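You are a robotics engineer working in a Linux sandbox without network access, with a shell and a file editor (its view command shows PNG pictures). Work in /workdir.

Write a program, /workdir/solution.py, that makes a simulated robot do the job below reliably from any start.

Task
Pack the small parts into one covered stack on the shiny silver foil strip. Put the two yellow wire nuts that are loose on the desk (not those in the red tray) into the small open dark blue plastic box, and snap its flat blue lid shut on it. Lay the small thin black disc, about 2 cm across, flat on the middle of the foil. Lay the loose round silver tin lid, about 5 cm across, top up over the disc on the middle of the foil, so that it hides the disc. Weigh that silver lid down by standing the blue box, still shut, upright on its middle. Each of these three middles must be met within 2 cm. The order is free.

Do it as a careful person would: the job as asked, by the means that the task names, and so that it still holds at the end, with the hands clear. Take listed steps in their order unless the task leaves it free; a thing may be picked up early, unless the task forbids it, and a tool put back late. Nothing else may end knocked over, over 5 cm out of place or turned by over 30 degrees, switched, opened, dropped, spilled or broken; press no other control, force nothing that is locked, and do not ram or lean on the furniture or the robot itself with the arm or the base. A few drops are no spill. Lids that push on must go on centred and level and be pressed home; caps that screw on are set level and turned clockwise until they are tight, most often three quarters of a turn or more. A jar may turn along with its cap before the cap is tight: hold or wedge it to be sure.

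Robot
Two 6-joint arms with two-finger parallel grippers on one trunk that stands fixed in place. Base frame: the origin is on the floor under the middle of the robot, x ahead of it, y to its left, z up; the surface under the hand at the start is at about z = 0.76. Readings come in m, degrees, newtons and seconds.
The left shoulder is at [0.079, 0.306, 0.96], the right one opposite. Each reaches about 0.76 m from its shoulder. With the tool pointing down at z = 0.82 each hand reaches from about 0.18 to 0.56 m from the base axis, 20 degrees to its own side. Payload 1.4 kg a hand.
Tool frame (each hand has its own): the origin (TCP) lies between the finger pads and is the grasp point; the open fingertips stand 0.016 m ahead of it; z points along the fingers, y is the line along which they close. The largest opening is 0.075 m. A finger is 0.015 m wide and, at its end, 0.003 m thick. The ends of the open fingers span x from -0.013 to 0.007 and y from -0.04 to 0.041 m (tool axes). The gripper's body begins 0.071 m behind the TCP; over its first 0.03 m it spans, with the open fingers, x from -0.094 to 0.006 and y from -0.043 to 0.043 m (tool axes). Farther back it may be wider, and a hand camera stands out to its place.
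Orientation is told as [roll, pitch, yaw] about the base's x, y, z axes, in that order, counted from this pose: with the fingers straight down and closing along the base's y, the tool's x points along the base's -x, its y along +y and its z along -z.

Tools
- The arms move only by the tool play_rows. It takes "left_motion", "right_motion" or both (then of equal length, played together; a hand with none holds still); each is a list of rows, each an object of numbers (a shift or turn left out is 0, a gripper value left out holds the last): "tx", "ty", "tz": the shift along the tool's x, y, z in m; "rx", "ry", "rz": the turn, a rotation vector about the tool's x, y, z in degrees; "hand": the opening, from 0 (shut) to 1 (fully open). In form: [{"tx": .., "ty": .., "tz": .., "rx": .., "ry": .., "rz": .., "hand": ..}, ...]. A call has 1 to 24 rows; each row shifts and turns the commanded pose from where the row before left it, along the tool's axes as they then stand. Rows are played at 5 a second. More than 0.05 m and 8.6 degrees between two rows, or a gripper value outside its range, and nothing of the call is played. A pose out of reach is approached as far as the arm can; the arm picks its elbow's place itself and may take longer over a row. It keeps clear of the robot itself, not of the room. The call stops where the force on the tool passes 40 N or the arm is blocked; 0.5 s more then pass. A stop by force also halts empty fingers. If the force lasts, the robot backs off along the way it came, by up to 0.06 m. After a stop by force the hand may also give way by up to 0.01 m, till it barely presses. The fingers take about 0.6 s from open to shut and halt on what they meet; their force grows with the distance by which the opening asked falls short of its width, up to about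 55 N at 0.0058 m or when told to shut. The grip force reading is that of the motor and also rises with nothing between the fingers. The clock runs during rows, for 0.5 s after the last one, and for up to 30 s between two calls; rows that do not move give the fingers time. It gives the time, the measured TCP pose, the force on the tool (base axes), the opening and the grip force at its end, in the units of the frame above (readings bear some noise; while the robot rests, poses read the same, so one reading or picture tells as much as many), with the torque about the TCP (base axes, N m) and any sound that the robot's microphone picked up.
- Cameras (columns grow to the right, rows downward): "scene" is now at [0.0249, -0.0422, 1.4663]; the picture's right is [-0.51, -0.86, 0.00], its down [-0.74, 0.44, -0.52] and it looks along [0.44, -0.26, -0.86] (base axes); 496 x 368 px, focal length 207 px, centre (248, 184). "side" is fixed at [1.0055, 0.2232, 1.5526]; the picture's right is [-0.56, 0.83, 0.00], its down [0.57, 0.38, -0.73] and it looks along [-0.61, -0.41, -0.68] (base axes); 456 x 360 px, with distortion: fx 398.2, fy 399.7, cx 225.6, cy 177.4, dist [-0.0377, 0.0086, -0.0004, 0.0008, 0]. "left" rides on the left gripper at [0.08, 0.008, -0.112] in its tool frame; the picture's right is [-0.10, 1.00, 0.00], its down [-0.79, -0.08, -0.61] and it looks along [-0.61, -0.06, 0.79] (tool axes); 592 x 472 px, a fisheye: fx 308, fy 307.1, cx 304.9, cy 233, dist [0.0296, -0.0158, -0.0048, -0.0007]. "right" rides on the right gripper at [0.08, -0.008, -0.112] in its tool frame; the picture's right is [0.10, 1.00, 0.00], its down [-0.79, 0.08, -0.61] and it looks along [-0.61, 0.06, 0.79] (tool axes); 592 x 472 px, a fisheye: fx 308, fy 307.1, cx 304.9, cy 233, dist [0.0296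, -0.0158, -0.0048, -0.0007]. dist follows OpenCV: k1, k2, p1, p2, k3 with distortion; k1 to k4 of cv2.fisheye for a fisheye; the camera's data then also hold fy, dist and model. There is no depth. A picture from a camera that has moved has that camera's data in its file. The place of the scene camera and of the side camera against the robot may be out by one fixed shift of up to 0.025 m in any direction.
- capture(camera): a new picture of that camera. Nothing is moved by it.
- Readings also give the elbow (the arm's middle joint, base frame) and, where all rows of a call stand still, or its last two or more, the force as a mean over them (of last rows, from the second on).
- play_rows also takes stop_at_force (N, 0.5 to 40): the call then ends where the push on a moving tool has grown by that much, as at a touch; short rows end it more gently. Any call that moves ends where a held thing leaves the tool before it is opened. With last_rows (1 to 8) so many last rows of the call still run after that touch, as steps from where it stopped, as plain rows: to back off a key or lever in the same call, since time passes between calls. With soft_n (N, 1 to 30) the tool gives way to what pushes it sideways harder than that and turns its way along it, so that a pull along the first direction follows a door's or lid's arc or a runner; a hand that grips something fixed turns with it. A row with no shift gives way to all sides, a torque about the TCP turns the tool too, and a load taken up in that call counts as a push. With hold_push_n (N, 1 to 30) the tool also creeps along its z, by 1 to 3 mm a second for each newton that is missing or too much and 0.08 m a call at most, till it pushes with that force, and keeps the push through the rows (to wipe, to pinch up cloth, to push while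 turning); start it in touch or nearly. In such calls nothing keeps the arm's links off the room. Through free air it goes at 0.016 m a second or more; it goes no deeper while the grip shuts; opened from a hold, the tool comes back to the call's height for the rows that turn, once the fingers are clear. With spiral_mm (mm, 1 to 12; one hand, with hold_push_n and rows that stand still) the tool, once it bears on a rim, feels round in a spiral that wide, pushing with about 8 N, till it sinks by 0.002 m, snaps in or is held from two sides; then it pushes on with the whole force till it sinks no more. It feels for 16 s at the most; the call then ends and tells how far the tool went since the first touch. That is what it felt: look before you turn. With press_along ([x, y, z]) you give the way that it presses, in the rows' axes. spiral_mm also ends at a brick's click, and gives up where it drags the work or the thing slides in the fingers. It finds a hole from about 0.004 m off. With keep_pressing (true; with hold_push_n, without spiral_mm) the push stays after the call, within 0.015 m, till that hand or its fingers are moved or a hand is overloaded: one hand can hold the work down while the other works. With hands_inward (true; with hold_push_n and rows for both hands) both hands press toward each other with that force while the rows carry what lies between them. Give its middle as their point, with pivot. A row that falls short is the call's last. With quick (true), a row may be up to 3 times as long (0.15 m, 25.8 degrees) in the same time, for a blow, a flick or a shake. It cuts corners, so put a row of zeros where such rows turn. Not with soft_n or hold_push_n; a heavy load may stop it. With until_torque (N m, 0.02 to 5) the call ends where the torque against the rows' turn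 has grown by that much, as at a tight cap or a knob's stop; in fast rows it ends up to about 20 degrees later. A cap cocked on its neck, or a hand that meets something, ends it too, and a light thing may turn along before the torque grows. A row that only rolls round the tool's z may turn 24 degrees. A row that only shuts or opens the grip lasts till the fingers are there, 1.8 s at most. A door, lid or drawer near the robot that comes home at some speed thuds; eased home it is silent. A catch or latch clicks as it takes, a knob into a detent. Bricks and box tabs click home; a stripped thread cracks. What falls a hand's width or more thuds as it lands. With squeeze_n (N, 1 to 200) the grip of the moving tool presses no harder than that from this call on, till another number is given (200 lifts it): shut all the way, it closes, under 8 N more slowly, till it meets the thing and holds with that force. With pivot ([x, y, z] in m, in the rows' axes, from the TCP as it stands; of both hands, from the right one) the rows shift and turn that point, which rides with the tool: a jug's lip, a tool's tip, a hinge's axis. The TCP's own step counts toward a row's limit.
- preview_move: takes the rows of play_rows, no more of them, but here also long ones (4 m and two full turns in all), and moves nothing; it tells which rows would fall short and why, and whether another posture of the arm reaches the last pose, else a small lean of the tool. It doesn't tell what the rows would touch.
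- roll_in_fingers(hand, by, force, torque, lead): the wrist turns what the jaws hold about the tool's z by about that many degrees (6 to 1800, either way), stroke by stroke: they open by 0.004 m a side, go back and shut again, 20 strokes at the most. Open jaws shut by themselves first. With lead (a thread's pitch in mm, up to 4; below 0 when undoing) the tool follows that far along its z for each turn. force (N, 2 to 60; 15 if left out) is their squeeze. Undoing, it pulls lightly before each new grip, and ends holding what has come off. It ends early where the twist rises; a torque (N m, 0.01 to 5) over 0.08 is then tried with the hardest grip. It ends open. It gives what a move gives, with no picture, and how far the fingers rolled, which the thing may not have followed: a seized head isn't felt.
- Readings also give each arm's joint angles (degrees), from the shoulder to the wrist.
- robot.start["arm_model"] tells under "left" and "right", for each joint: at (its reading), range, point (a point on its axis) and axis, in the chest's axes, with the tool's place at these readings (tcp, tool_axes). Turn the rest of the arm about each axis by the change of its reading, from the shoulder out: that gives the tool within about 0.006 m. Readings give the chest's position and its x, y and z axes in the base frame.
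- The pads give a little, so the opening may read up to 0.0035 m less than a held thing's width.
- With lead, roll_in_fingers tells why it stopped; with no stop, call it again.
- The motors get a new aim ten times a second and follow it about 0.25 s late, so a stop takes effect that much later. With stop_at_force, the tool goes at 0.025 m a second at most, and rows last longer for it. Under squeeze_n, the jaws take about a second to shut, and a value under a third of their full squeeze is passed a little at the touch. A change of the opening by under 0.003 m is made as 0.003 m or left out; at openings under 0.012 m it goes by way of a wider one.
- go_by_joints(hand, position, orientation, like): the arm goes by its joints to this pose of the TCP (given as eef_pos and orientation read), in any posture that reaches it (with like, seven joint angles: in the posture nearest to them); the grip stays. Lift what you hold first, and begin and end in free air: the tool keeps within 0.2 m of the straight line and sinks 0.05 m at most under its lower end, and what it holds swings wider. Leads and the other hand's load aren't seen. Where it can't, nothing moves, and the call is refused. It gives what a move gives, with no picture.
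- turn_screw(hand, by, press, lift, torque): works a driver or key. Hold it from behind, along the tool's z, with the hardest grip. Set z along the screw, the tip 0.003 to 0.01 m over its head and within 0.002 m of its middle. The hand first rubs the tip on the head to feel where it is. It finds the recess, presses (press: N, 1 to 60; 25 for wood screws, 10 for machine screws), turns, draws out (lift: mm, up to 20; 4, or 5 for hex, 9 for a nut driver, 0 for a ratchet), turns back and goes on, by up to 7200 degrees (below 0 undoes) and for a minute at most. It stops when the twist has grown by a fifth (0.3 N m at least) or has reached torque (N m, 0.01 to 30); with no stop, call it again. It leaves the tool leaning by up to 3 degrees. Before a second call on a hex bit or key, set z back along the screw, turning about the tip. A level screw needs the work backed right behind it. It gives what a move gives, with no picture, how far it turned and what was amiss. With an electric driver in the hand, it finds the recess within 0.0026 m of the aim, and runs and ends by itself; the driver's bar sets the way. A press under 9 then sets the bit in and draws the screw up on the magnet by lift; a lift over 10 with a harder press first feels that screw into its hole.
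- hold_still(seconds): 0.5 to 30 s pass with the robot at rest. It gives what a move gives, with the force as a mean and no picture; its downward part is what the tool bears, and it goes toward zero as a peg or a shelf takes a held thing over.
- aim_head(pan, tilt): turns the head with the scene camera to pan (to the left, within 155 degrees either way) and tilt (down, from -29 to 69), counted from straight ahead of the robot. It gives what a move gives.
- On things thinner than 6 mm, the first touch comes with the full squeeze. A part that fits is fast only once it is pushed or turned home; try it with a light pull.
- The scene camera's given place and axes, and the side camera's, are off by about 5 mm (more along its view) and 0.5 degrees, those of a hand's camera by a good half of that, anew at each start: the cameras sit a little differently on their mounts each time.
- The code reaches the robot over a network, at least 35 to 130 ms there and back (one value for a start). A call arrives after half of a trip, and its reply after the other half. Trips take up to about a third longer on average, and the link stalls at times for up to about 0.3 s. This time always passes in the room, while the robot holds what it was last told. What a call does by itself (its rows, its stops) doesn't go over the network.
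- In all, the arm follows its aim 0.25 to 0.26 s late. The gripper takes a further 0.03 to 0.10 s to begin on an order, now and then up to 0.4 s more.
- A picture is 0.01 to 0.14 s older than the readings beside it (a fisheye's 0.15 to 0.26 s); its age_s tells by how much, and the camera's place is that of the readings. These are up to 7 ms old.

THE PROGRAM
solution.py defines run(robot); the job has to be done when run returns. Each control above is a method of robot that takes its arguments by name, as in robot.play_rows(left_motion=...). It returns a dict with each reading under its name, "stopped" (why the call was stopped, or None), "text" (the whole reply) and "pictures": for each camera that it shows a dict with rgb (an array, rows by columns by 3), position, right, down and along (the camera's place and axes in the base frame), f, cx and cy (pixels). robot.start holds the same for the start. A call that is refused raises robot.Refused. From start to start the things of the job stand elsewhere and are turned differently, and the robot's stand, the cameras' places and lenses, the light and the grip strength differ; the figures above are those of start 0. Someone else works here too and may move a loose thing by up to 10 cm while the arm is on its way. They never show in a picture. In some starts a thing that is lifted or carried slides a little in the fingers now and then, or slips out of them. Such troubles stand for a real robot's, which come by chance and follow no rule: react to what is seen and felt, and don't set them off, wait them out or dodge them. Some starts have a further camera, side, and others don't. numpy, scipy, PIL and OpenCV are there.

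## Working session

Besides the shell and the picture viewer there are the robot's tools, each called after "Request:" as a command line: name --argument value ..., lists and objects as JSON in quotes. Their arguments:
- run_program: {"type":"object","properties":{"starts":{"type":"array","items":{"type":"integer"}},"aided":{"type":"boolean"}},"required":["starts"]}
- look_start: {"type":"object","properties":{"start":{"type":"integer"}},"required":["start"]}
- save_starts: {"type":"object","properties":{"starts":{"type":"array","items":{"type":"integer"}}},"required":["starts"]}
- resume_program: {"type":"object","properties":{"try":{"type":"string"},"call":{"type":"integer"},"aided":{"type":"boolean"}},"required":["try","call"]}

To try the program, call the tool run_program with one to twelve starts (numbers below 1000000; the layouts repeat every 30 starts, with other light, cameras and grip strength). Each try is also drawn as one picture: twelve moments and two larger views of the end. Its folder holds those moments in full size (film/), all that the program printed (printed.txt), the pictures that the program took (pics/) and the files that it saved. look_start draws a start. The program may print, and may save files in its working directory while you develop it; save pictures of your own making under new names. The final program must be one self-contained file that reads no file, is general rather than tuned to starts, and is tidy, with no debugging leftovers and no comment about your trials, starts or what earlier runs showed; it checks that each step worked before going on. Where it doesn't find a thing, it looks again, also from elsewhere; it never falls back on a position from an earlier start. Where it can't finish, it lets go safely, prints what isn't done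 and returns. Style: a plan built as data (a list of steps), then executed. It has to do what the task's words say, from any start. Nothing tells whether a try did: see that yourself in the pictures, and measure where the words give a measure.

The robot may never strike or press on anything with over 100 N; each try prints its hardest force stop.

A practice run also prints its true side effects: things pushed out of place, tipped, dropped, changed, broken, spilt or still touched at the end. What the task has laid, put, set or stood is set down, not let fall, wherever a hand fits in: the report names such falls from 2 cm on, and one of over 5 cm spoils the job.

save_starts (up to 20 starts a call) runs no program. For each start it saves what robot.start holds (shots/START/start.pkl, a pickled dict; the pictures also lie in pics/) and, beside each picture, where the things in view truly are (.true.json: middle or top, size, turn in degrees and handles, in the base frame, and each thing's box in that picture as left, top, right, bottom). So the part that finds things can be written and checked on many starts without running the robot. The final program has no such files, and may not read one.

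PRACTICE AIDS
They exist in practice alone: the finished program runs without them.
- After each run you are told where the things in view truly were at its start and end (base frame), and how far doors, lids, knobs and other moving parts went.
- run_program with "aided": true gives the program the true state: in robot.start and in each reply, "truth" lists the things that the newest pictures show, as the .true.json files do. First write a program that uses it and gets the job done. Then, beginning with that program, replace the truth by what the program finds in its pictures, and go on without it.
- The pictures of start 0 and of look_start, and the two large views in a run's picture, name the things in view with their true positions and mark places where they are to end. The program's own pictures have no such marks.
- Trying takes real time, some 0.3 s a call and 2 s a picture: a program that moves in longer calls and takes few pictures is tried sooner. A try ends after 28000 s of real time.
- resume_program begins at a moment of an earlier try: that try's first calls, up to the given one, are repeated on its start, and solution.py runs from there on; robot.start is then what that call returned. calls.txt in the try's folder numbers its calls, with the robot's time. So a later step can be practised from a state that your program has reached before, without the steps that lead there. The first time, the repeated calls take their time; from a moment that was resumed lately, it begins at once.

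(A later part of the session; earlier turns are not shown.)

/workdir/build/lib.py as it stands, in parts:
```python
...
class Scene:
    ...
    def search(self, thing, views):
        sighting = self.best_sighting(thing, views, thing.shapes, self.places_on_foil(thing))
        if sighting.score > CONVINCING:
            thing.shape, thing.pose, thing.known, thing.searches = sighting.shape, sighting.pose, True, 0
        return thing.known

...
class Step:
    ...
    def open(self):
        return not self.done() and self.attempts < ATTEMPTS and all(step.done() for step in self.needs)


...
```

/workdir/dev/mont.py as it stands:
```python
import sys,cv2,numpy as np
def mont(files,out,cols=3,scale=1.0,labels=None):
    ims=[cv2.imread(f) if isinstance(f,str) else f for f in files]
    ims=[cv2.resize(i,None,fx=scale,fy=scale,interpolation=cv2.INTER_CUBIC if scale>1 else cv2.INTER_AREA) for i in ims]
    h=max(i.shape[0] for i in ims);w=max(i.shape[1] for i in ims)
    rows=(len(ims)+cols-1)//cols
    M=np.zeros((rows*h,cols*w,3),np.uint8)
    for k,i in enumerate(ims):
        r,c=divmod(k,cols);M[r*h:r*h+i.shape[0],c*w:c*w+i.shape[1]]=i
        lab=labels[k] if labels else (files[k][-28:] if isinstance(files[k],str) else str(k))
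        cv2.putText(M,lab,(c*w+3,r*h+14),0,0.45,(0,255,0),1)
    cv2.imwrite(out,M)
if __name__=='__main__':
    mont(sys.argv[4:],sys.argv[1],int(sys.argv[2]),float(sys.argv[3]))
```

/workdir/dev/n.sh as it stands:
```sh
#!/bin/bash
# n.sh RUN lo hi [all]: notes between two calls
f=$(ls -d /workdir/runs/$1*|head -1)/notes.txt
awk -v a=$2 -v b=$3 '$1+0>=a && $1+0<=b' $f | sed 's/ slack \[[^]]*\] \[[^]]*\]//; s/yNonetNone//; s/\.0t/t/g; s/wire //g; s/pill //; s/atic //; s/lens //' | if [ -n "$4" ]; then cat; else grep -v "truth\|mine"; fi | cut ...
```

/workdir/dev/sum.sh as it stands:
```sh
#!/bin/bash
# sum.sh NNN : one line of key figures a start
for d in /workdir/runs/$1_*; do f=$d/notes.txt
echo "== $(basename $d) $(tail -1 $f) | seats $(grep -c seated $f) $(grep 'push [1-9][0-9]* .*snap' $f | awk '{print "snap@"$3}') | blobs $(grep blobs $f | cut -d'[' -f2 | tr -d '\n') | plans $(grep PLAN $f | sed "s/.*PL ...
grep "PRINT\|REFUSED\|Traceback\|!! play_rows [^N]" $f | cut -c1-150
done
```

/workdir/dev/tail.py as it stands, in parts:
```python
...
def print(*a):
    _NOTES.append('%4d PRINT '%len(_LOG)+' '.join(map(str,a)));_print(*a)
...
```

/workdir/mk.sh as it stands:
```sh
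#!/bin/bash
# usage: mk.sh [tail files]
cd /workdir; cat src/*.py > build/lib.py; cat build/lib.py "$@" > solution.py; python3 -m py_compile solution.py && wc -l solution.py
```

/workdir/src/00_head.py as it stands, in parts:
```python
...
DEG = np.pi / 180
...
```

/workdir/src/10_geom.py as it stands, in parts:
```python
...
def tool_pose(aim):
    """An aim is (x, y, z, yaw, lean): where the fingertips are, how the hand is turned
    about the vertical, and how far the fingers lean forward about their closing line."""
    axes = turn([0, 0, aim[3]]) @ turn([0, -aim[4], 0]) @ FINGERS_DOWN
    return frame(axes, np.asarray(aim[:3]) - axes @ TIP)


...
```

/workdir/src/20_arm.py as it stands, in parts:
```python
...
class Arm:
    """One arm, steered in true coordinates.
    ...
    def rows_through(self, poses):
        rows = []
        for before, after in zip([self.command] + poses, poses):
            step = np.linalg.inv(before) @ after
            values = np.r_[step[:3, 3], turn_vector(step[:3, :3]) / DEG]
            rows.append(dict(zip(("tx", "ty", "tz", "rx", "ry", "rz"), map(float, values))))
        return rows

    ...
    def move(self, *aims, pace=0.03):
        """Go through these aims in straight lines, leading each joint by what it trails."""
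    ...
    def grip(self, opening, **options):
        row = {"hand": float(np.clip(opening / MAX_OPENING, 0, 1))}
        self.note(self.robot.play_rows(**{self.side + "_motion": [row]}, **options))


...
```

```bash
cd /workdir && dev/sum.sh 027; dev/n.sh 027_start20 50 260 a | cut -c1-220
```

```text
== 027_start12  226 real 378 cpu 37 | seats 1 snap@16 | blobs 164]  0   0   0   0   0   0   1   1 176 174] | plans n:r12(0.8) n:r24(1.6) lid:r0(0.4) disc:r0(0.4) tin:r-12(1.9) box:r0(0.3) 
== 027_start20  400 real 513 cpu 55 | seats 1 snap@16 | blobs 93] | plans n:l0(0.0) n:l0(0.0) n:l-24(3.0) n:l-24(6.0) n None n OnDesk None n None n OnDesk None n None n OnDesk None n None n OnDesk None n None n OnDesk None n None n OnDesk None n None n OnDesk None lid:r0(0.4) disc:l0(0.6) tin:l0(1.2) box:r0(0.3) 
 107 PRINT Setback: the fingers missed the second wire nut
 127 PRINT Setback: the left arm was stopped: out of reach
 142 PRINT Setback: the left arm was stopped: out of reach
 400 PRINT Not done: the second wire nut is not in its place
== 027_start3  227 real 369 cpu 39 | seats 1 snap@16 | blobs 91]182 121] | plans n:l0(0.0) n:r12(0.8) lid:r0(0.4) disc:r0(0.3) tin:r-12(1.9) box:r0(0.3) 
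== 027_start51  238 real 411 cpu 38 | seats 1 snap@16 | blobs 86]118  81] | plans n:l0(0.0) n:l0(0.0) lid:l0(0.2) disc:l0(0.0) tin:l0(1.1) box:l0(0.3) 
  70 plate edge 0.148
  70 search blue box 22 True ('[345 -33 760]', False)
  70 search blue lid 22 True ('[318 -180 760]', False)
  70 search tin lid 22 True ('[220 -8 760]', False)
  70 search black disc 22 True ('[293 -66 760]', False)
  70 search first nut 22 True ('[260 186 760]', False)
  70 search second nut 22 True ('[247 50 760]', False)
  70 search foil 22 True ('[233 -139 760]', False)
  70 stock [('blue box', '[345 -33]'), ('blue lid', '[318 -180]'), ('tin lid', '[220 -8]'), ('black disc', '[293 -66]'), ('first nut', '[260 186]'), ('second nut', '[247 50]'), ('foil', '[233 -139]')] ['[20.7 -0.1 -5.4]'
  71 grip 0.031 -> 0.0314
  73 PLAN first nut Inside ('left', '[260 186 770][-30 0]', 0.011, 0.0)
  76 look left [260 186 820][-30 0] lid:0.98 first:0.92 second:0.98
  76      truth nut[258 184 769]y-99t0 box[345 -33 781]y-90t0 nut[246 48 769]y177t0 cap[293 -67 763]y70t0 bag[234 -140 767]  tin lid[220 -10 765]y-90t0  box lid[320 -180 763]y-90t0
  76      mine  lid[219.8 -7.8 760.0]y0.0 nut[259.6 185.5 760.0]y0.0 nut[246.3 49.2 760.0]y0.0 
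  78 lowered err [-0.2 -0.0 0.1] [-0.13 -0.04] F [-1.2, 2.0, 3.6]
  79 grip 0 -> 0.0072
  79 SLID first nut 0.005
  80 release [345 -17 792][-90 0] 1.7
  84 look left [345 -63 823][-90 0] box:0.68 lid:0.98 disc:0.98 second:0.98 foil:0.9
  84      truth nut[344 -64 819]y-161t1 box[345 -33 781]y-90t0 nut[246 48 769]y177t0 cap[293 -67 763]y70t0 bag[234 -140 767]  tin lid[220 -10 765]y-90t0  box lid[320 -180 763]y-90t0
  84      mine  box[344.8 -34.4 760.0]y89.4 lid[220.3 -8.4 760.0]y0.0 disc[292.5 -65.9 760.0]y0.0 nut[246.7 49.2 760.0]y0.0 foil[235.3 -142.2 760.0]y91.3 hold [-4.0 0.0 25.0][-0.0 179.8 0.5]
  85 release [345 -18 792][-91 0] 1.7
  88 lowered err [-0.0 0.6 0.2] [-0.05 -0.01] F [-2.7, 5.4, 0.3]
  91 lowered err [-1.1 0.6 -0.5] [0.10 -0.16] F [0.4, -0.5, 1.6]
  92 grip 0.0122 -> 0.012
  93 grip 0 -> 0.0005
  97 look left [275 -74 820][-151 0] box:0.89 lid:0.87 lid:0.98 disc:0.84 second:0.97 foil:0.83
  97      truth nut[344 -19 773]y-161t0 box[345 -33 781]y-90t0 nut[246 48 769]y177t0 cap[293 -67 763]y70t0 bag[234 -140 767]  tin lid[220 -10 765]y-90t0  box lid[320 -180 763]y-90t0
  97      mine  box[345.0 -32.6 760.0]y89.5 lid[318.4 -180.2 760.0]y89.4 lid[220.1 -8.1 760.0]y0.0 disc[292.5 -65.9 760.0]y0.0 nut[246.6 49.7 760.0]y0.0 foil[234.2 -139.2 760.0]y91.5 
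  97 blobs [93]
  98 grip 0.031 -> 0.0314
 100 PLAN second nut Inside ('left', '[247 50 770][-60 0]', 0.011, 0.0)
 103 look left [247 50 820][-60 0] disc:0.95 second:0.97
 103      truth nut[344 -19 773]y-161t0 box[345 -33 781]y-90t0 nut[246 48 769]y177t0 cap[293 -67 763]y70t0 bag[234 -140 767]  tin lid[220 -10 765]y-90t0  box lid[320 -180 763]y-90t0
 103      mine  disc[292.5 -65.5 760.0]y0.0 nut[246.5 49.8 760.0]y0.0 
 105 lowered err [0.0 0.1 0.4] [-0.22 0.06] F [-0.6, 0.7, 1.9]
 106 grip 0 -> 0.0
 107 grip 0.031 -> 0.031
 107 PRINT Setback: the fingers missed the second nut
 109 grip 0.075 -> 0.0749
 112 look left [273 36 870][-27 0] box:0.87 lid:0.98 foil:0.91
 112      truth nut[344 -19 773]y-161t0 box[345 -33 781]y-90t0 nut[180 20 769]y178t0 cap[293 -67 763]y70t0 bag[234 -140 767]  tin lid[220 -10 765]y-90t0  box lid[320 -180 763]y-90t0
 112      mine  box[344.9 -33.4 760.0]y89.7 lid[220.1 -8.0 760.0]y0.0 foil[232.7 -139.1 760.0]y91.0 
 115 look left [264 59 870][28 0] box:0.87 lid:0.92 lid:0.98 disc:0.92 foil:0.93
 115      truth nut[344 -19 773]y-161t0 box[345 -33 781]y-90t0 nut[180 20 769]y178t0 cap[293 -67 763]y70t0 bag[234 -140 767]  tin lid[220 -10 765]y-90t0  box lid[320 -180 763]y-90t0
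 115      mine  box[344.9 -32.9 760.0]y89.4 lid[318.3 -181.2 760.0]y89.1 lid[220.1 -7.9 760.0]y0.0 disc[292.5 -65.5 760.0]y0.0 foil[232.3 -140.9 760.0]y90.0 
 118 look left [249 30 870][-82 0] lid:0.99 disc:0.98 foil:0.85
 118      truth nut[344 -19 773]y-161t0 box[345 -33 781]y-90t0 nut[180 20 769]y178t0 cap[293 -67 763]y70t0 bag[234 -140 767]  tin lid[220 -10 765]y-90t0  box lid[320 -180 763]y-90t0
 118      mine  lid[219.9 -7.8 760.0]y0.0 disc[292.6 -65.5 760.0]y0.0 foil[233.2 -140.4 760.0]y91.6 
 118 search second nut 3 True ('[180 23 760]', False)
 119 grip 0.031 -> 0.0302
 121 PLAN second nut Inside ('left', '[180 23 772][0 -24]', 0.011, 3.0)
 124 look left [210 23 822][0 -24] lid:0.99 second:0.68 foil:0.91
 124      truth nut[344 -19 773]y-161t0 box[345 -33 781]y-90t0 nut[180 20 769]y178t0 cap[293 -67 763]y70t0 bag[234 -140 767]  tin lid[220 -10 765]y-90t0  box lid[320 -180 763]y-90t0
 124      mine  lid[220.1 -8.1 760.0]y0.0 nut[180.2 22.3 760.0]y0.0 foil[233.0 -139.7 760.0]y90.8 
 127 PRINT Setback: the left arm was stopped: out of reach
 131 grip 0.031 -> 0.0307
 132 preview: right hand would fall short: row 1, 2, 3, 4, 5 (row 1: the arm would meet the robot's body; short by 0.037 m and 2.0 degrees; no clear posture reaches the last pose from here)
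 134 preview: left hand would fall short: row 1, 2, 3, 4, 5 (row 1: the arm would meet the robot's body; short by 0.01 m and 0.0 degrees; no clear posture reaches the last pose from here; it does with the tool turn
 136 PLAN second nut Inside ('left', '[180 22 772][0 -24]', 0.011, 6.0)
 139 look left [210 22 822][0 -24] lid:0.98 second:0.79 foil:0.91
 139      truth nut[344 -19 773]y-161t0 box[345 -33 781]y-90t0 nut[180 20 769]y178t0 cap[293 -67 763]y70t0 bag[234 -140 767]  tin lid[220 -10 765]y-90t0  box lid[320 -180 763]y-90t0
 139      mine  lid[219.9 -7.8 760.0]y0.0 nut[179.9 22.8 760.0]y0.0 foil[233.0 -139.3 760.0]y90.8 
 142 PRINT Setback: the left arm was stopped: out of reach
 146 preview: right hand would fall short: row 1, 2, 3, 4, 5 (row 1: the arm would meet the robot's body; short by 0.038 m and 2.0 degrees; no clear posture reaches the last pose from here)
 148 preview: left hand would fall short: row 1, 2, 3, 4, 5 (row 1: the arm would meet the robot's body; short by 0.013 m and 0.0 degrees; no clear posture reaches the last pose from here; it does with the tool tur
 150 preview: right hand would fall short: row 1, 2, 3, 4, 5 (row 1: the arm would meet the robot's body; short by 0.048 m and 1.0 degrees; no clear posture reaches the last pose from here)
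 151 preview: right hand would fall short: row 1, 2, 3, 4, 5 (row 1: the arm would meet the robot's body; short by 0.04 m and 1.0 degrees; no clear posture reaches the last pose from here)
 153 preview: left hand would fall short: row 2, 3, 4, 5 (row 2: the arm would meet the robot's body; short by 0.005 m and 0.0 degrees; another posture of the arm reaches the last pose)
 154 preview: left hand would fall short: row 1, 2, 3, 4, 5 (row 1: the arm would meet the robot's body; short by 0.007 m and 0.0 degrees; another posture of the arm reaches the last pose)
 154 PLAN second nut Inside None
 156 preview: right hand would fall short: row 1, 2, 3, 4, 5 (row 1: the arm would meet the robot's body; short by 0.036 m and 2.0 degrees; no clear posture reaches the last pose from here)
 158 preview: left hand would fall short: row 1, 2, 3, 4, 5 (row 1: the arm would meet the robot's body; short by 0.013 m and 0.0 degrees; no clear posture reaches the last pose from here; it does with the tool tur
 160 preview: right hand would fall short: row 1, 2, 3, 4, 5 (row 1: the arm would meet the robot's body; short by 0.046 m and 1.0 degrees; no clear posture reaches the last pose from here)
 161 preview: right hand would fall short: row 1, 2, 3, 4, 5 (row 1: the arm would meet the robot's body; short by 0.038 m and 1.0 degrees; no clear posture reaches the last pose from here)
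 163 preview: left hand would fall short: row 3, 4, 5 (row 3: the arm would meet the robot's body; short by 0.01 m and 0.0 degrees; another posture of the arm reaches the last pose)
 164 preview: left hand would fall short: row 1, 2, 3, 4, 5 (row 1: the arm would meet the robot's body; short by 0.007 m and 0.0 degrees; another posture of the arm reaches the last pose)
 164 PLAN second nut OnDesk None
 166 preview: right hand would fall short: row 1, 2, 3, 4, 5 (row 1: the arm would meet the robot's body; short by 0.037 m and 2.0 degrees; no clear posture reaches the last pose from here)
 168 preview: left hand would fall short: row 1, 2, 3, 4, 5 (row 1: the arm would meet the robot's body; short by 0.013 m and 0.0 degrees; no clear posture reaches the last pose from here; it does with the tool tur
 170 preview: right hand would fall short: row 1, 2, 3, 4, 5 (row 1: the arm would meet the robot's body; short by 0.048 m and 1.0 degrees; no clear posture reaches the last pose from here)
 171 preview: right hand would fall short: row 1, 2, 3, 4, 5 (row 1: the arm would meet the robot's body; short by 0.04 m and 1.0 degrees; no clear posture reaches the last pose from here)
 173 preview: left hand would fall short: row 2, 3, 4, 5 (row 2: the arm would meet the robot's body; short by 0.005 m and 0.0 degrees; another posture of the arm reaches the last pose)
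 174 preview: left hand would fall short: row 1, 2, 3, 4, 5 (row 1: the arm would meet the robot's body; short by 0.007 m and 0.0 degrees; another posture of the arm reaches the last pose)
 174 PLAN second nut Inside None
 176 preview: right hand would fall short: row 1, 2, 3, 4, 5 (row 1: the arm would meet the robot's body; short by 0.038 m and 2.0 degrees; no clear posture reaches the last pose from here)
 178 preview: left hand would fall short: row 1, 2, 3, 4, 5 (row 1: the arm would meet the robot's body; short by 0.013 m and 0.0 degrees; no clear posture reaches the last pose from here; it does with the tool tur
 180 preview: right hand would fall short: row 1, 2, 3, 4, 5 (row 1: the arm would meet the robot's body; short by 0.048 m and 1.0 degrees; no clear posture reaches the last pose from here)
 181 preview: right hand would fall short: row 1, 2, 3, 4, 5 (row 1: the arm would meet the robot's body; short by 0.04 m and 1.0 degrees; no clear posture reaches the last pose from here)
 183 preview: left hand would fall short: row 2, 3, 4, 5 (row 2: the arm would meet the robot's body; short by 0.005 m and 0.0 degrees; another posture of the arm reaches the last pose)
 184 preview: left hand would fall short: row 1, 2, 3, 4, 5 (row 1: the arm would meet the robot's body; short by 0.007 m and 0.0 degrees; another posture of the arm reaches the last pose)
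 184 PLAN second nut OnDesk None
 186 preview: right hand would fall short: row 1, 2, 3, 4, 5 (row 1: the arm would meet the robot's body; short by 0.038 m and 2.0 degrees; no clear posture reaches the last pose from here)
 188 preview: left hand would fall short: row 1, 2, 3, 4, 5 (row 1: the arm would meet the robot's body; short by 0.013 m and 0.0 degrees; no clear posture reaches the last pose from here; it does with the tool tur
 190 preview: right hand would fall short: row 1, 2, 3, 4, 5 (row 1: the arm would meet the robot's body; short by 0.048 m and 1.0 degrees; no clear posture reaches the last pose from here)
 191 preview: right hand would fall short: row 1, 2, 3, 4, 5 (row 1: the arm would meet the robot's body; short by 0.041 m and 1.0 degrees; no clear posture reaches the last pose from here)
 193 preview: left hand would fall short: row 2, 3, 4, 5 (row 2: the arm would meet the robot's body; short by 0.013 m and 0.0 degrees; another posture of the arm reaches the last pose)
 194 preview: left hand would fall short: row 1, 2, 3, 4, 5 (row 1: the arm would meet the robot's body; short by 0.007 m and 0.0 degrees; another posture of the arm reaches the last pose)
 194 PLAN second nut Inside None
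 196 preview: right hand would fall short: row 1, 2, 3, 4, 5 (row 1: the arm would meet the robot's body; short by 0.038 m and 2.0 degrees; no clear posture reaches the last pose from here)
 198 preview: left hand would fall short: row 1, 2, 3, 4, 5 (row 1: the arm would meet the robot's body; short by 0.015 m and 0.0 degrees; no clear posture reaches the last pose from here)
 200 preview: right hand would fall short: row 1, 2, 3, 4, 5 (row 1: the arm would meet the robot's body; short by 0.049 m and 1.0 degrees; no clear posture reaches the last pose from here)
 201 preview: right hand would fall short: row 1, 2, 3, 4, 5 (row 1: the arm would meet the robot's body; short by 0.041 m and 1.0 degrees; no clear posture reaches the last pose from here)
 203 preview: left hand would fall short: row 2, 3, 4, 5 (row 2: the arm would meet the robot's body; short by 0.014 m and 0.0 degrees; another posture of the arm reaches the last pose)
 204 preview: left hand would fall short: row 1, 2, 3, 4, 5 (row 1: the arm would meet the robot's body; short by 0.007 m and 0.0 degrees; another posture of the arm reaches the last pose)
 204 PLAN second nut OnDesk None
 206 preview: right hand would fall short: row 1, 2, 3, 4, 5 (row 1: the arm would meet the robot's body; short by 0.038 m and 2.0 degrees; no clear posture reaches the last pose from here)
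 208 preview: left hand would fall short: row 1, 2, 3, 4, 5 (row 1: the arm would meet the robot's body; short by 0.015 m and 0.0 degrees; no clear posture reaches the last pose from here)
 210 preview: right hand would fall short: row 1, 2, 3, 4, 5 (row 1: the arm would meet the robot's body; short by 0.048 m and 1.0 degrees; no clear posture reaches the last pose from here)
 211 preview: right hand would fall short: row 1, 2, 3, 4, 5 (row 1: the arm would meet the robot's body; short by 0.04 m and 1.0 degrees; no clear posture reaches the last pose from here)
 213 preview: left hand would fall short: row 2, 3, 4, 5 (row 2: the arm would meet the robot's body; short by 0.016 m and 0.0 degrees; another posture of the arm reaches the last pose)
 214 preview: left hand would fall short: row 1, 2, 3, 4, 5 (row 1: the arm would meet the robot's body; short by 0.007 m and 0.0 degrees; another posture of the arm reaches the last pose)
 214 PLAN second nut Inside None
 216 preview: right hand would fall short: row 1, 2, 3, 4, 5 (row 1: the arm would meet the robot's body; short by 0.038 m and 2.0 degrees; no clear posture reaches the last pose from here)
 218 preview: left hand would fall short: row 1, 2, 3, 4, 5 (row 1: the arm would meet the robot's body; short by 0.015 m and 0.0 degrees; no clear posture reaches the last pose from here)
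 220 preview: right hand would fall short: row 1, 2, 3, 4, 5 (row 1: the arm would meet the robot's body; short by 0.048 m and 1.0 degrees; no clear posture reaches the last pose from here)
 221 preview: right hand would fall short: row 1, 2, 3, 4, 5 (row 1: the arm would meet the robot's body; short by 0.04 m and 1.0 degrees; no clear posture reaches the last pose from here)
 223 preview: left hand would fall short: row 2, 3, 4, 5 (row 2: the arm would meet the robot's body; short by 0.014 m and 0.0 degrees; another posture of the arm reaches the last pose)
 224 preview: left hand would fall short: row 1, 2, 3, 4, 5 (row 1: the arm would meet the robot's body; short by 0.007 m and 0.0 degrees; another posture of the arm reaches the last pose)
 224 PLAN second nut OnDesk None
 226 preview: right hand would fall short: row 1, 2, 3, 4, 5 (row 1: the arm would meet the robot's body; short by 0.038 m and 2.0 degrees; no clear posture reaches the last pose from here)
 228 preview: left hand would fall short: row 1, 2, 3, 4, 5 (row 1: the arm would meet the robot's body; short by 0.015 m and 0.0 degrees; no clear posture reaches the last pose from here)
 230 preview: right hand would fall short: row 1, 2, 3, 4, 5 (row 1: the arm would meet the robot's body; short by 0.048 m and 1.0 degrees; no clear posture reaches the last pose from here)
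 231 preview: right hand would fall short: row 1, 2, 3, 4, 5 (row 1: the arm would meet the robot's body; short by 0.04 m and 1.0 degrees; no clear posture reaches the last pose from here)
 233 preview: left hand would fall short: row 2, 3, 4, 5 (row 2: the arm would meet the robot's body; short by 0.013 m and 0.0 degrees; another posture of the arm reaches the last pose)
 234 preview: left hand would fall short: row 1, 2, 3, 4, 5 (row 1: the arm would meet the robot's body; short by 0.007 m and 0.0 degrees; another posture of the arm reaches the last pose)
 234 PLAN second nut Inside None
 236 preview: right hand would fall short: row 1, 2, 3, 4, 5 (row 1: the arm would meet the robot's body; short by 0.038 m and 2.0 degrees; no clear posture reaches the last pose from here)
 238 preview: left hand would fall short: row 1, 2, 3, 4, 5 (row 1: the arm would meet the robot's body; short by 0.013 m and 0.0 degrees; no clear posture reaches the last pose from here; it does with the tool tur
 240 preview: right hand would fall short: row 1, 2, 3, 4, 5 (row 1: the arm would meet the robot's body; short by 0.048 m and 1.0 degrees; no clear posture reaches the last pose from here)
 241 preview: right hand would fall short: row 1, 2, 3, 4, 5 (row 1: the arm would meet the robot's body; short by 0.04 m and 1.0 degrees; no clear posture reaches the last pose from here)
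 243 preview: left hand would fall short: row 2, 3, 4, 5 (row 2: the arm would meet the robot's body; short by 0.006 m and 0.0 degrees; another posture of the arm reaches the last pose)
 244 preview: left hand would fall short: row 1, 2, 3, 4, 5 (row 1: the arm would meet the robot's body; short by 0.007 m and 0.0 degrees; another posture of the arm reaches the last pose)
 244 PLAN second nut OnDesk None
 246 preview: right hand would fall short: row 1, 2, 3, 4, 5 (row 1: the arm would meet the robot's body; short by 0.038 m and 2.0 degrees; no clear posture reaches the last pose from here)
 248 preview: left hand would fall short: row 1, 2, 3, 4, 5 (row 1: the arm would meet the robot's body; short by 0.013 m and 0.0 degrees; no clear posture reaches the last pose from here; it does with the tool tur
 250 preview: right hand would fall short: row 1, 2, 3, 4, 5 (row 1: the arm would meet the robot's body; short by 0.048 m and 1.0 degrees; no clear posture reaches the last pose from here)
 251 preview: right hand would fall short: row 1, 2, 3, 4, 5 (row 1: the arm would meet the robot's body; short by 0.04 m and 1.0 degrees; no clear posture reaches the last pose from here)
 253 preview: left hand would fall short: row 2, 3, 4, 5 (row 2: the arm would meet the robot's body; short by 0.011 m and 0.0 degrees; another posture of the arm reaches the last pose)
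 254 preview: left hand would fall short: row 1, 2, 3, 4, 5 (row 1: the arm would meet the robot's body; short by 0.007 m and 0.0 degrees; another posture of the arm reaches the last pose)
 254 PLAN second nut Inside None
 256 preview: right hand would fall short: row 1, 2, 3, 4, 5 (row 1: the arm would meet the robot's body; short by 0.038 m and 2.0 degrees; no clear posture reaches the last pose from here)
 258 preview: left hand would fall short: row 1, 2, 3, 4, 5 (row 1: the arm would meet the robot's body; short by 0.013 m and 0.0 degrees; no clear posture reaches the last pose from here; it does with the tool tur
 260 preview: right hand would fall short: row 1, 2, 3, 4, 5 (row 1: the arm would meet the robot's body; short by 0.049 m and 1.0 degrees; no clear posture reaches the last pose from here)
```

View /workdir/runs/027_start20/film.png

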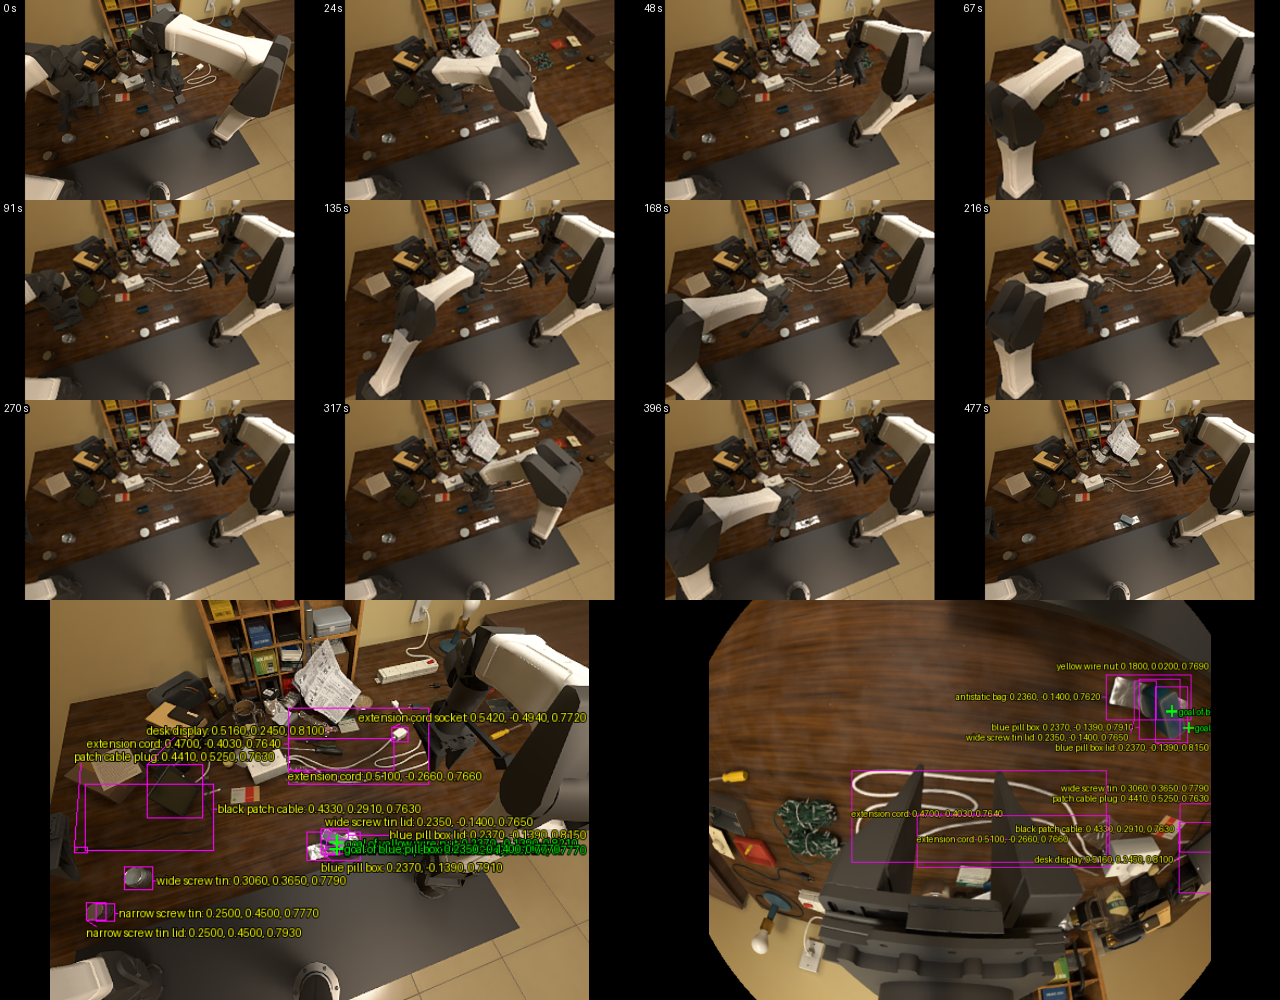

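```bash
cd /workdir && ls dev; cat dev/replay.py; grep -h "short by" runs/027_start20/calls.txt | head -3; python3 - <<'EOF'
import pickle,zlib
st,log=pickle.loads(zlib.decompress(open('/workdir/runs/027_start20/log.z','rb').read()))
for i in (119,120,126,131,132,133,134,135,152):
    n,k,r=log[i]; print(i,n,r['text'][:600] if isinstance(r,dict) else r); print()
EOF
```

```text
a1.py
ba0.py
cachehold.py
cachesearch.py
cachev.py
cal1.py
cal2.py
cal3.py
cal4.py
cal5.py
cal6.py
calls.py
cam0.py
camerr.py
col.py
d1.py
d2.py
d3.py
det1.py
det2.py
det3.py
drop.py
drops.py
e1.py
e2.py
e3.py
e4.py
e5.py
e6.py
e7.py
ed.py
exp2.py
exp3.py
exp4.py
exp5.py
exp6.py
exp7.py
fing.py
fit0.py
fit1.py
free.pkl
holdfit.py
j1.py
j2.py
j3.py
j4.py
j5.py
j6.py
j7.py
j8.py
kin0.py
lay.py
mont.py
n.sh
notes.sh
off.py
pics.py
plate.py
plot.py
replay.py
rig1.py
sc1.py
show.py
slide.py
slides.py
sol018.py
src_v1
src_v2
src_v3
srch.py
stiff.py
sum.sh
survey_tail.py
tail.py
v1.py
v2.py
"""Replay a recorded try offline with the present solution.py"""
import sys,pickle,zlib,numpy as np
sys.path.insert(0,'/workdir');sys.path.insert(0,'/workdir/dev')
import solution as S
from mont import mont
np.set_printoptions(precision=4,suppress=True,linewidth=200)
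class Refused(Exception): pass
class End(BaseException): pass
class Fake:
    Refused=Refused
    def __init__(s,run,stop=None,echo=True):
        s.start,s.log=pickle.loads(zlib.decompress(open(run+'/log.z','rb').read()));s.i=0;s.echo=echo;s.stop=stop or len(s.log)
    def __getattr__(s,n):
        def g(**k):
            if s.i>=s.stop: raise End('end of log')
            m,kk,out=s.log[s.i]
            if m!=n: raise End(f'diverged at {s.i}: {n} for {m}')
            s.i+=1
            if isinstance(out,tuple): raise Refused(out[1])
            return out
        return g
W=[];VIEWS=[];S._CAP=1e9
_i=S.Worker.__init__
def init(s,*a): _i(s,*a);W.append(s)
S.Worker.__init__=init
def replay(run,stop=None,echo=False):
    import io,contextlib
    f=Fake(run,stop)
    with contextlib.redirect_stdout(sys.stdout if echo else io.StringIO()):
        try: S.run(f)
        except End as e: print(e,file=sys.stderr)
    return W[-1]
def gam(rgb,g=0.7): return (255*(rgb[...,::-1]/255.)**g).astype('uint8')
if __name__=='__main__': replay(sys.argv[1],int(sys.argv[2]) if len(sys.argv)>2 else None,True)
119 preview_move every row is in reach

120 preview_move every row is in reach

126 play_rows time_s: 199.6
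left_eef_pos: [0.1777, 0.0136, 0.8762]
left_orientation: [-3.2, 25.8, 1.5]
left_force: [-0.7, 0.7, 0.9]
left_moment: [0.06, -0.04, -0.02]
left_gripper_width: 0.0302
left_gripper_force: 0.1
left_joint angles: [50.1, 29.3, 0.0, 100.8, 64.0, 67.9, 49.6]
left_elbow: [0.1561, 0.185, 1.1901]
left hand out of reach, approached as far as the arm can: row 2 (row 2: the arm would meet the robot's body; short by 0.008 m and 0.0 degrees)
right_eef_pos: [0.2673, -0.4029, 0.9769]
right_orientation: [-0.4, 0.1, -0.3]
right_force: [-0.2, 0.1, -1.6]
right_moment: [-0.04, -0.02, 0.0]
right_gripper

131 preview_move right hand would fall short: row 1, 2, 3, 4, 5 (row 1: the arm would meet the robot's body; short by 0.037 m and 2.0 degrees; no clear posture reaches the last pose from here)

132 play_rows time_s: 210.4
left_eef_pos: [0.2655, 0.4007, 0.9737]
left_orientation: [-1.6, -2.2, 2.5]
left_force: [-1.7, -2.6, -1.0]
left_moment: [0.02, 0.0, 0.04]
left_gripper_width: 0.0302
left_gripper_force: 0.1
left_joint angles: [-23.8, -1.9, 0.0, 107.5, 72.9, 87.7, -21.3]
left_elbow: [0.0701, 0.3051, 1.224]
right_eef_pos: [0.271, -0.4103, 0.981]
right_orientation: [-3.2, -4.7, 3.5]
right_force: [5.8, -0.5, 1.6]
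right_moment: [0.04, 0.04, -0.05]
right_gripper_width: 0.0307
right_gripper_force: 0.1
right_joint angles: [-22.4, -4.2, 0.0, 107.8, 70.7, 90.9, -25.8]
right_elbow: [0.0611, -0.2998, 1.2229]
r

133 preview_move left hand would fall short: row 1, 2, 3, 4, 5 (row 1: the arm would meet the robot's body; short by 0.01 m and 0.0 degrees; no clear posture reaches the last pose from here; it does with the tool turned by [-1.0, 30.0, -2.0] degrees about the base axes)

134 preview_move every row is in reach

135 preview_move every row is in reach

152 preview_move left hand would fall short: row 2, 3, 4, 5 (row 2: the arm would meet the robot's body; short by 0.005 m and 0.0 degrees; another posture of the arm reaches the last pose)
```

```bash
cd /workdir && cat dev/slides.py | head -40; cat dev/plate.py | head -30; ls runs | sed 's/_.*//' | sort | uniq -c | tr '\n' ' '; cat > dev/moves.py <<'EOF'
"""List the jumps of things that lay on the desk between two pictures while not held"""
import sys,glob,re,numpy as np
for run in sys.argv[1:]:
  for d in sorted(glob.glob(f'/workdir/runs/{run}_*')):
    try: L=open(d+'/notes.txt').read().split('\n')
    except: continue
    last={};held=False;hist=[]
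    for l in L:
        if 'truth' not in l: continue
        cur=re.findall(r'([a-z ]+)\[(-?\d+) (-?\d+) (-?\d+)\]',l.split('truth')[1])
        nuts=0
        for n,x,y,z in cur:
            n=n.strip();p=np.array([int(x),int(y),int(z)])
            if 'nut' in n: 
                nuts+=1;n+=str(nuts)
                if sum('nut' in c[0] for c in cur)<2: continue
            if n in last and abs(p[2]-last[n][2])<3 and p[2]<785 and 25<np.linalg.norm(p-last[n])<110 :
                print(d[14:],l[:4],n,last[n],'->',p,'d',int(np.linalg.norm(p-last[n])),'r',int(np.hypot(*p[:2])))
            last[n]=p
EOF
python3 dev/moves.py 016 017 018 019 020 021 022 023 025 026 027
```

```text
import sys,glob,re,numpy as np
N={'first':('wire nut',9-10),'second':('wire nut',9-10),'blue lid':(' box lid',3),'black':('lens cap',3-1),'tin':(' tin lid',5-1.5),'blue box':('pill box',21-24)}
for r in sys.argv[1:]:
  for d in sorted(glob.glob(f'/workdir/runs/{r}_*')):
    try: L=open(d+'/notes.txt').read().split('\n')
    except: continue
    cur=None;out=[]
    for i,l in enumerate(L):
        if ' PLAN ' in l: cur=next(v for k,v in N.items() if 'PLAN '+k in l)
        if 'left the tool' in l and '!!' in l: out.append('SLIP:'+cur[0].strip())
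        if ' look ' in l and i+2<len(L) and 'hold [' in L[i+2]:
            a=np.array(re.search(r'\[([^]]*)\]\[([^]]*)\]',l).group(1).split(),float)
            it=[(np.array(b.split(),float),t) for n,b,t in re.findall(r'(.{8})\[([^]]*)\]y[-0-9.A-Za-z]*t([0-9A-Za-z]*)',L[i+1]) if n==cur[0]]
            if not it: continue
            p,t=min(it,key=lambda x:np.linalg.norm(x[0]-a))
            dz=p[2]-a[2]-cur[1];lean=re.search(r'\]\[([^]]*)\]',l).group(1).split()[1]
            out.append(f'{cur[0].split()[0][:4]}:{dz:+.0f}/t{t}'+('' if lean in('0','-0') else f'(l{lean})'))
    print(d[-11:],' '.join(out))
from off import *
ims=[]
for st in (0,1):
  arms,V,T=loadcal(f'runs/010_start{st}')
  for i in (5,7,18):
    v=V[i];im=gam(v.rgb,0.55).copy()
    for x,z,c in[(0.16,0.858,(0,255,0)),(0.16,0.82,(0,0,255))]:
        for u in v.project(np.array([[x,y,z] for y in np.arange(-.4,.41,.015)])): cv2.circle(im,tuple(u.round().astype(int)),1,c,-1)
    ims.append(im[:300])
mont(ims,'view/a.png',3,0.9)
      1 003       1 004       1 005       1 006       1 007       1 008       1 009       8 010       1 011       1 012       1 013       2 014       1 015       1 016       3 017       4 018       4 019      10 020      10 021       8 022       8 023       6 024       8 025       8 026       4 027 017_start0  160 lens cap [326 -78 763] -> [ 317 -156  763] d 78 r 353
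017_start0  188 atic bag [ 208 -123  767] -> [ 174 -109  767] d 36 r 205
017_start2  161 atic bag [ 234 -140  767] -> [ 204 -150  767] d 31 r 253
017_start2  192 atic bag [ 204 -150  767] -> [ 176 -166  767] d 32 r 241
017_start3  157 atic bag [ 234 -140  767] -> [ 207 -150  767] d 28 r 255
017_start3  182 wire nut1 [357 -86 769] -> [342 -54 768] d 35 r 346
017_start3  182 pill box [357 -72 781] -> [348 -36 781] d 37 r 349
017_start3  182 wire nut2 [354 -59 773] -> [344 -26 773] d 34 r 344
018_start3  103 wire nut2 [354  78 769] -> [347  12 769] d 66 r 347
018_start5  109 lens cap [393 -48 763] -> [357  28 763] d 84 r 358
020_start11  158 lens cap [359 -66 763] -> [363  -9 763] d 57 r 363
020_start6  248 one  tin lid [220  40 765] -> [239 -51 765] d 92 r 244
021_start19  130 lens cap [276 183 763] -> [315 246 763] d 74 r 399
022_start20  120 lens cap [293 -67 763] -> [ 363 -126  763] d 91 r 384
025_start42  117 wire nut1 [263 214 769] -> [314 236 769] d 55 r 392
025_start6  169 lens cap [311 203 763] -> [248 242 763] d 74 r 346
026_start48  177 lens cap [301 182 763] -> [255 213 763] d 55 r 332
026_start49  109 wire nut2 [297  32 769] -> [295 -57 769] d 89 r 300
027_start20  112 wire nut2 [246  48 769] -> [180  20 769] d 71 r 181
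```

```bash
cd /workdir && cat > dev/exp8.py <<'EOF'

def run(robot):
    arm=Arm(robot,'left');arm.errors[:]=0
    arm.move(np.array([0.27,0.1,0.9,0,0]));arm.grip(0.03)
    out=open('map.txt','w')
    for y in (0.03,0.2):
      for yaw in (0,-30,-60,-90,30,60,90):
        for lean in (12,0,-12,-24,-36,-48,-60):
            row=[]
            for z in (0.762,0.78,0.81,0.85):
                poses=[tool_pose(np.array([x,y,z,yaw*DEG,lean*DEG])) for x in (0.28,0.24,0.1)]
                t=robot.preview_move(left_motion=arm.rows_through(poses))['text']
                m=re.search(r'\(row (\d): (.*?); short by ([0-9.]*) m and ([0-9.]*)',t)
                if not m: row.append('  free   ');continue
                x=(0.28,0.24,0.1)[int(m.group(1))-1]
                row.append(f"{m.group(1)}{'B' if 'body' in m.group(2) else 'o'} {1000*(x+float(m.group(3))):.0f}/{float(m.group(4)):.0f}".ljust(9))
                if 'body' not in m.group(2): row[-1]+=m.group(2)[:25]
            out.write(f'y{y} yaw{yaw:4d} lean{lean:4d} '+' '.join(row)+'\n')
    out.close()
EOF
./mk.sh dev/exp8.py
```

```text
1799 solution.py
```

Request:
run_program --starts '[0]' --aided true

```text
start 0: the program ran to its end; ended at 62 s after 394 calls; force stops 0; side effects: none; picture: runs/028_start0/film.png
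truly, at the start (base frame, m): yellow wire nut middle [0.392, 0.072, 0.769], turned -41.0 degrees; blue pill box middle [0.376, -0.158, 0.781], turned -135.0 degrees; yellow wire nut middle [0.291, -0.127, 0.769], turned -74.0 degrees; lens cap middle [0.326, -0.078, 0.763], turned -115.0 degrees; antistatic bag middle [0.208, -0.123, 0.767], its own corners [[0.245, -0.056, 0.761], [0.144, -0.163, 0.76], [0.171, -0.188, 0.771], [0.271, -0.083, 0.774]], 100% lying open; wide screw tin lid middle [0.29, -0.021, 0.765], turned -135.0 degrees; blue pill box lid middle [0.24, -0.212, 0.763], turned -135.0 degrees; extension cord middle [0.314, -0.408, 0.766]; screw bag middle [0.413, -0.287, 0.765], its own corners [[0.37, -0.264, 0.765], [0.389, -0.33, 0.764], [0.453, -0.31, 0.765], [0.434, -0.246, 0.766]], 100% lying open; mounting screw middle [0.41, -0.3, 0.762], turned -27.0 degrees; mounting screw middle [0.413, -0.29, 0.763], turned -32.0 degrees; mounting screw middle [0.417, -0.28, 0.763], turned -39.0 degrees; long screwdriver middle [0.427, -0.385, 0.771], turned 22.0 degrees; clamp strap middle [0.467, -0.313, 0.785], slid to 0.0001 (shut 0.002, open 0.0); white dimmer knob middle [0.508, -0.259, 0.814], turned to -0.0 degrees (shut 0.0, open 300.0); wire stripper middle [0.421, -0.422, 0.765], turned 23.0 degrees
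truly, at the end (base frame, m): yellow wire nut middle [0.392, 0.072, 0.769], turned -41.0 degrees; blue pill box middle [0.376, -0.158, 0.781], turned -135.0 degrees; yellow wire nut middle [0.291, -0.127, 0.769], turned -74.0 degrees; lens cap middle [0.326, -0.078, 0.763], turned -115.0 degrees; antistatic bag middle [0.208, -0.123, 0.767], its own corners [[0.245, -0.056, 0.761], [0.144, -0.163, 0.76], [0.171, -0.188, 0.771], [0.271, -0.083, 0.774]], 100% lying open; wide screw tin lid middle [0.29, -0.021, 0.765], turned -135.0 degrees; blue pill box lid middle [0.24, -0.212, 0.763], turned -135.0 degrees; extension cord middle [0.314, -0.408, 0.766]; screw bag middle [0.413, -0.287, 0.765], its own corners [[0.37, -0.264, 0.765], [0.389, -0.33, 0.764], [0.453, -0.31, 0.765], [0.434, -0.246, 0.766]], 100% lying open; mounting screw middle [0.41, -0.3, 0.762], turned -27.0 degrees; mounting screw middle [0.413, -0.29, 0.763], turned -32.0 degrees; mounting screw middle [0.417, -0.28, 0.763], turned -39.0 degrees; long screwdriver middle [0.427, -0.385, 0.771], turned 22.0 degrees; wide screw tin middle [0.456, 0.238, 0.779], turned 149.0 degrees; clamp strap middle [0.467, -0.313, 0.785], slid to 0.0001 (shut 0.002, open 0.0); white dimmer knob middle [0.508, -0.259, 0.814], turned to -0.0 degrees (shut 0.0, open 300.0)
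truly, parts that move: clamp strap slides from 2 (shut) to 0 (open) mm: 0.1 at the start, 0.1 to 0.1 on the way, 0.1 at the end; white dimmer knob turns from 0 (shut) to 300 (open) degrees: -0 at the start, -0 to -0 on the way, -0 at the end
```

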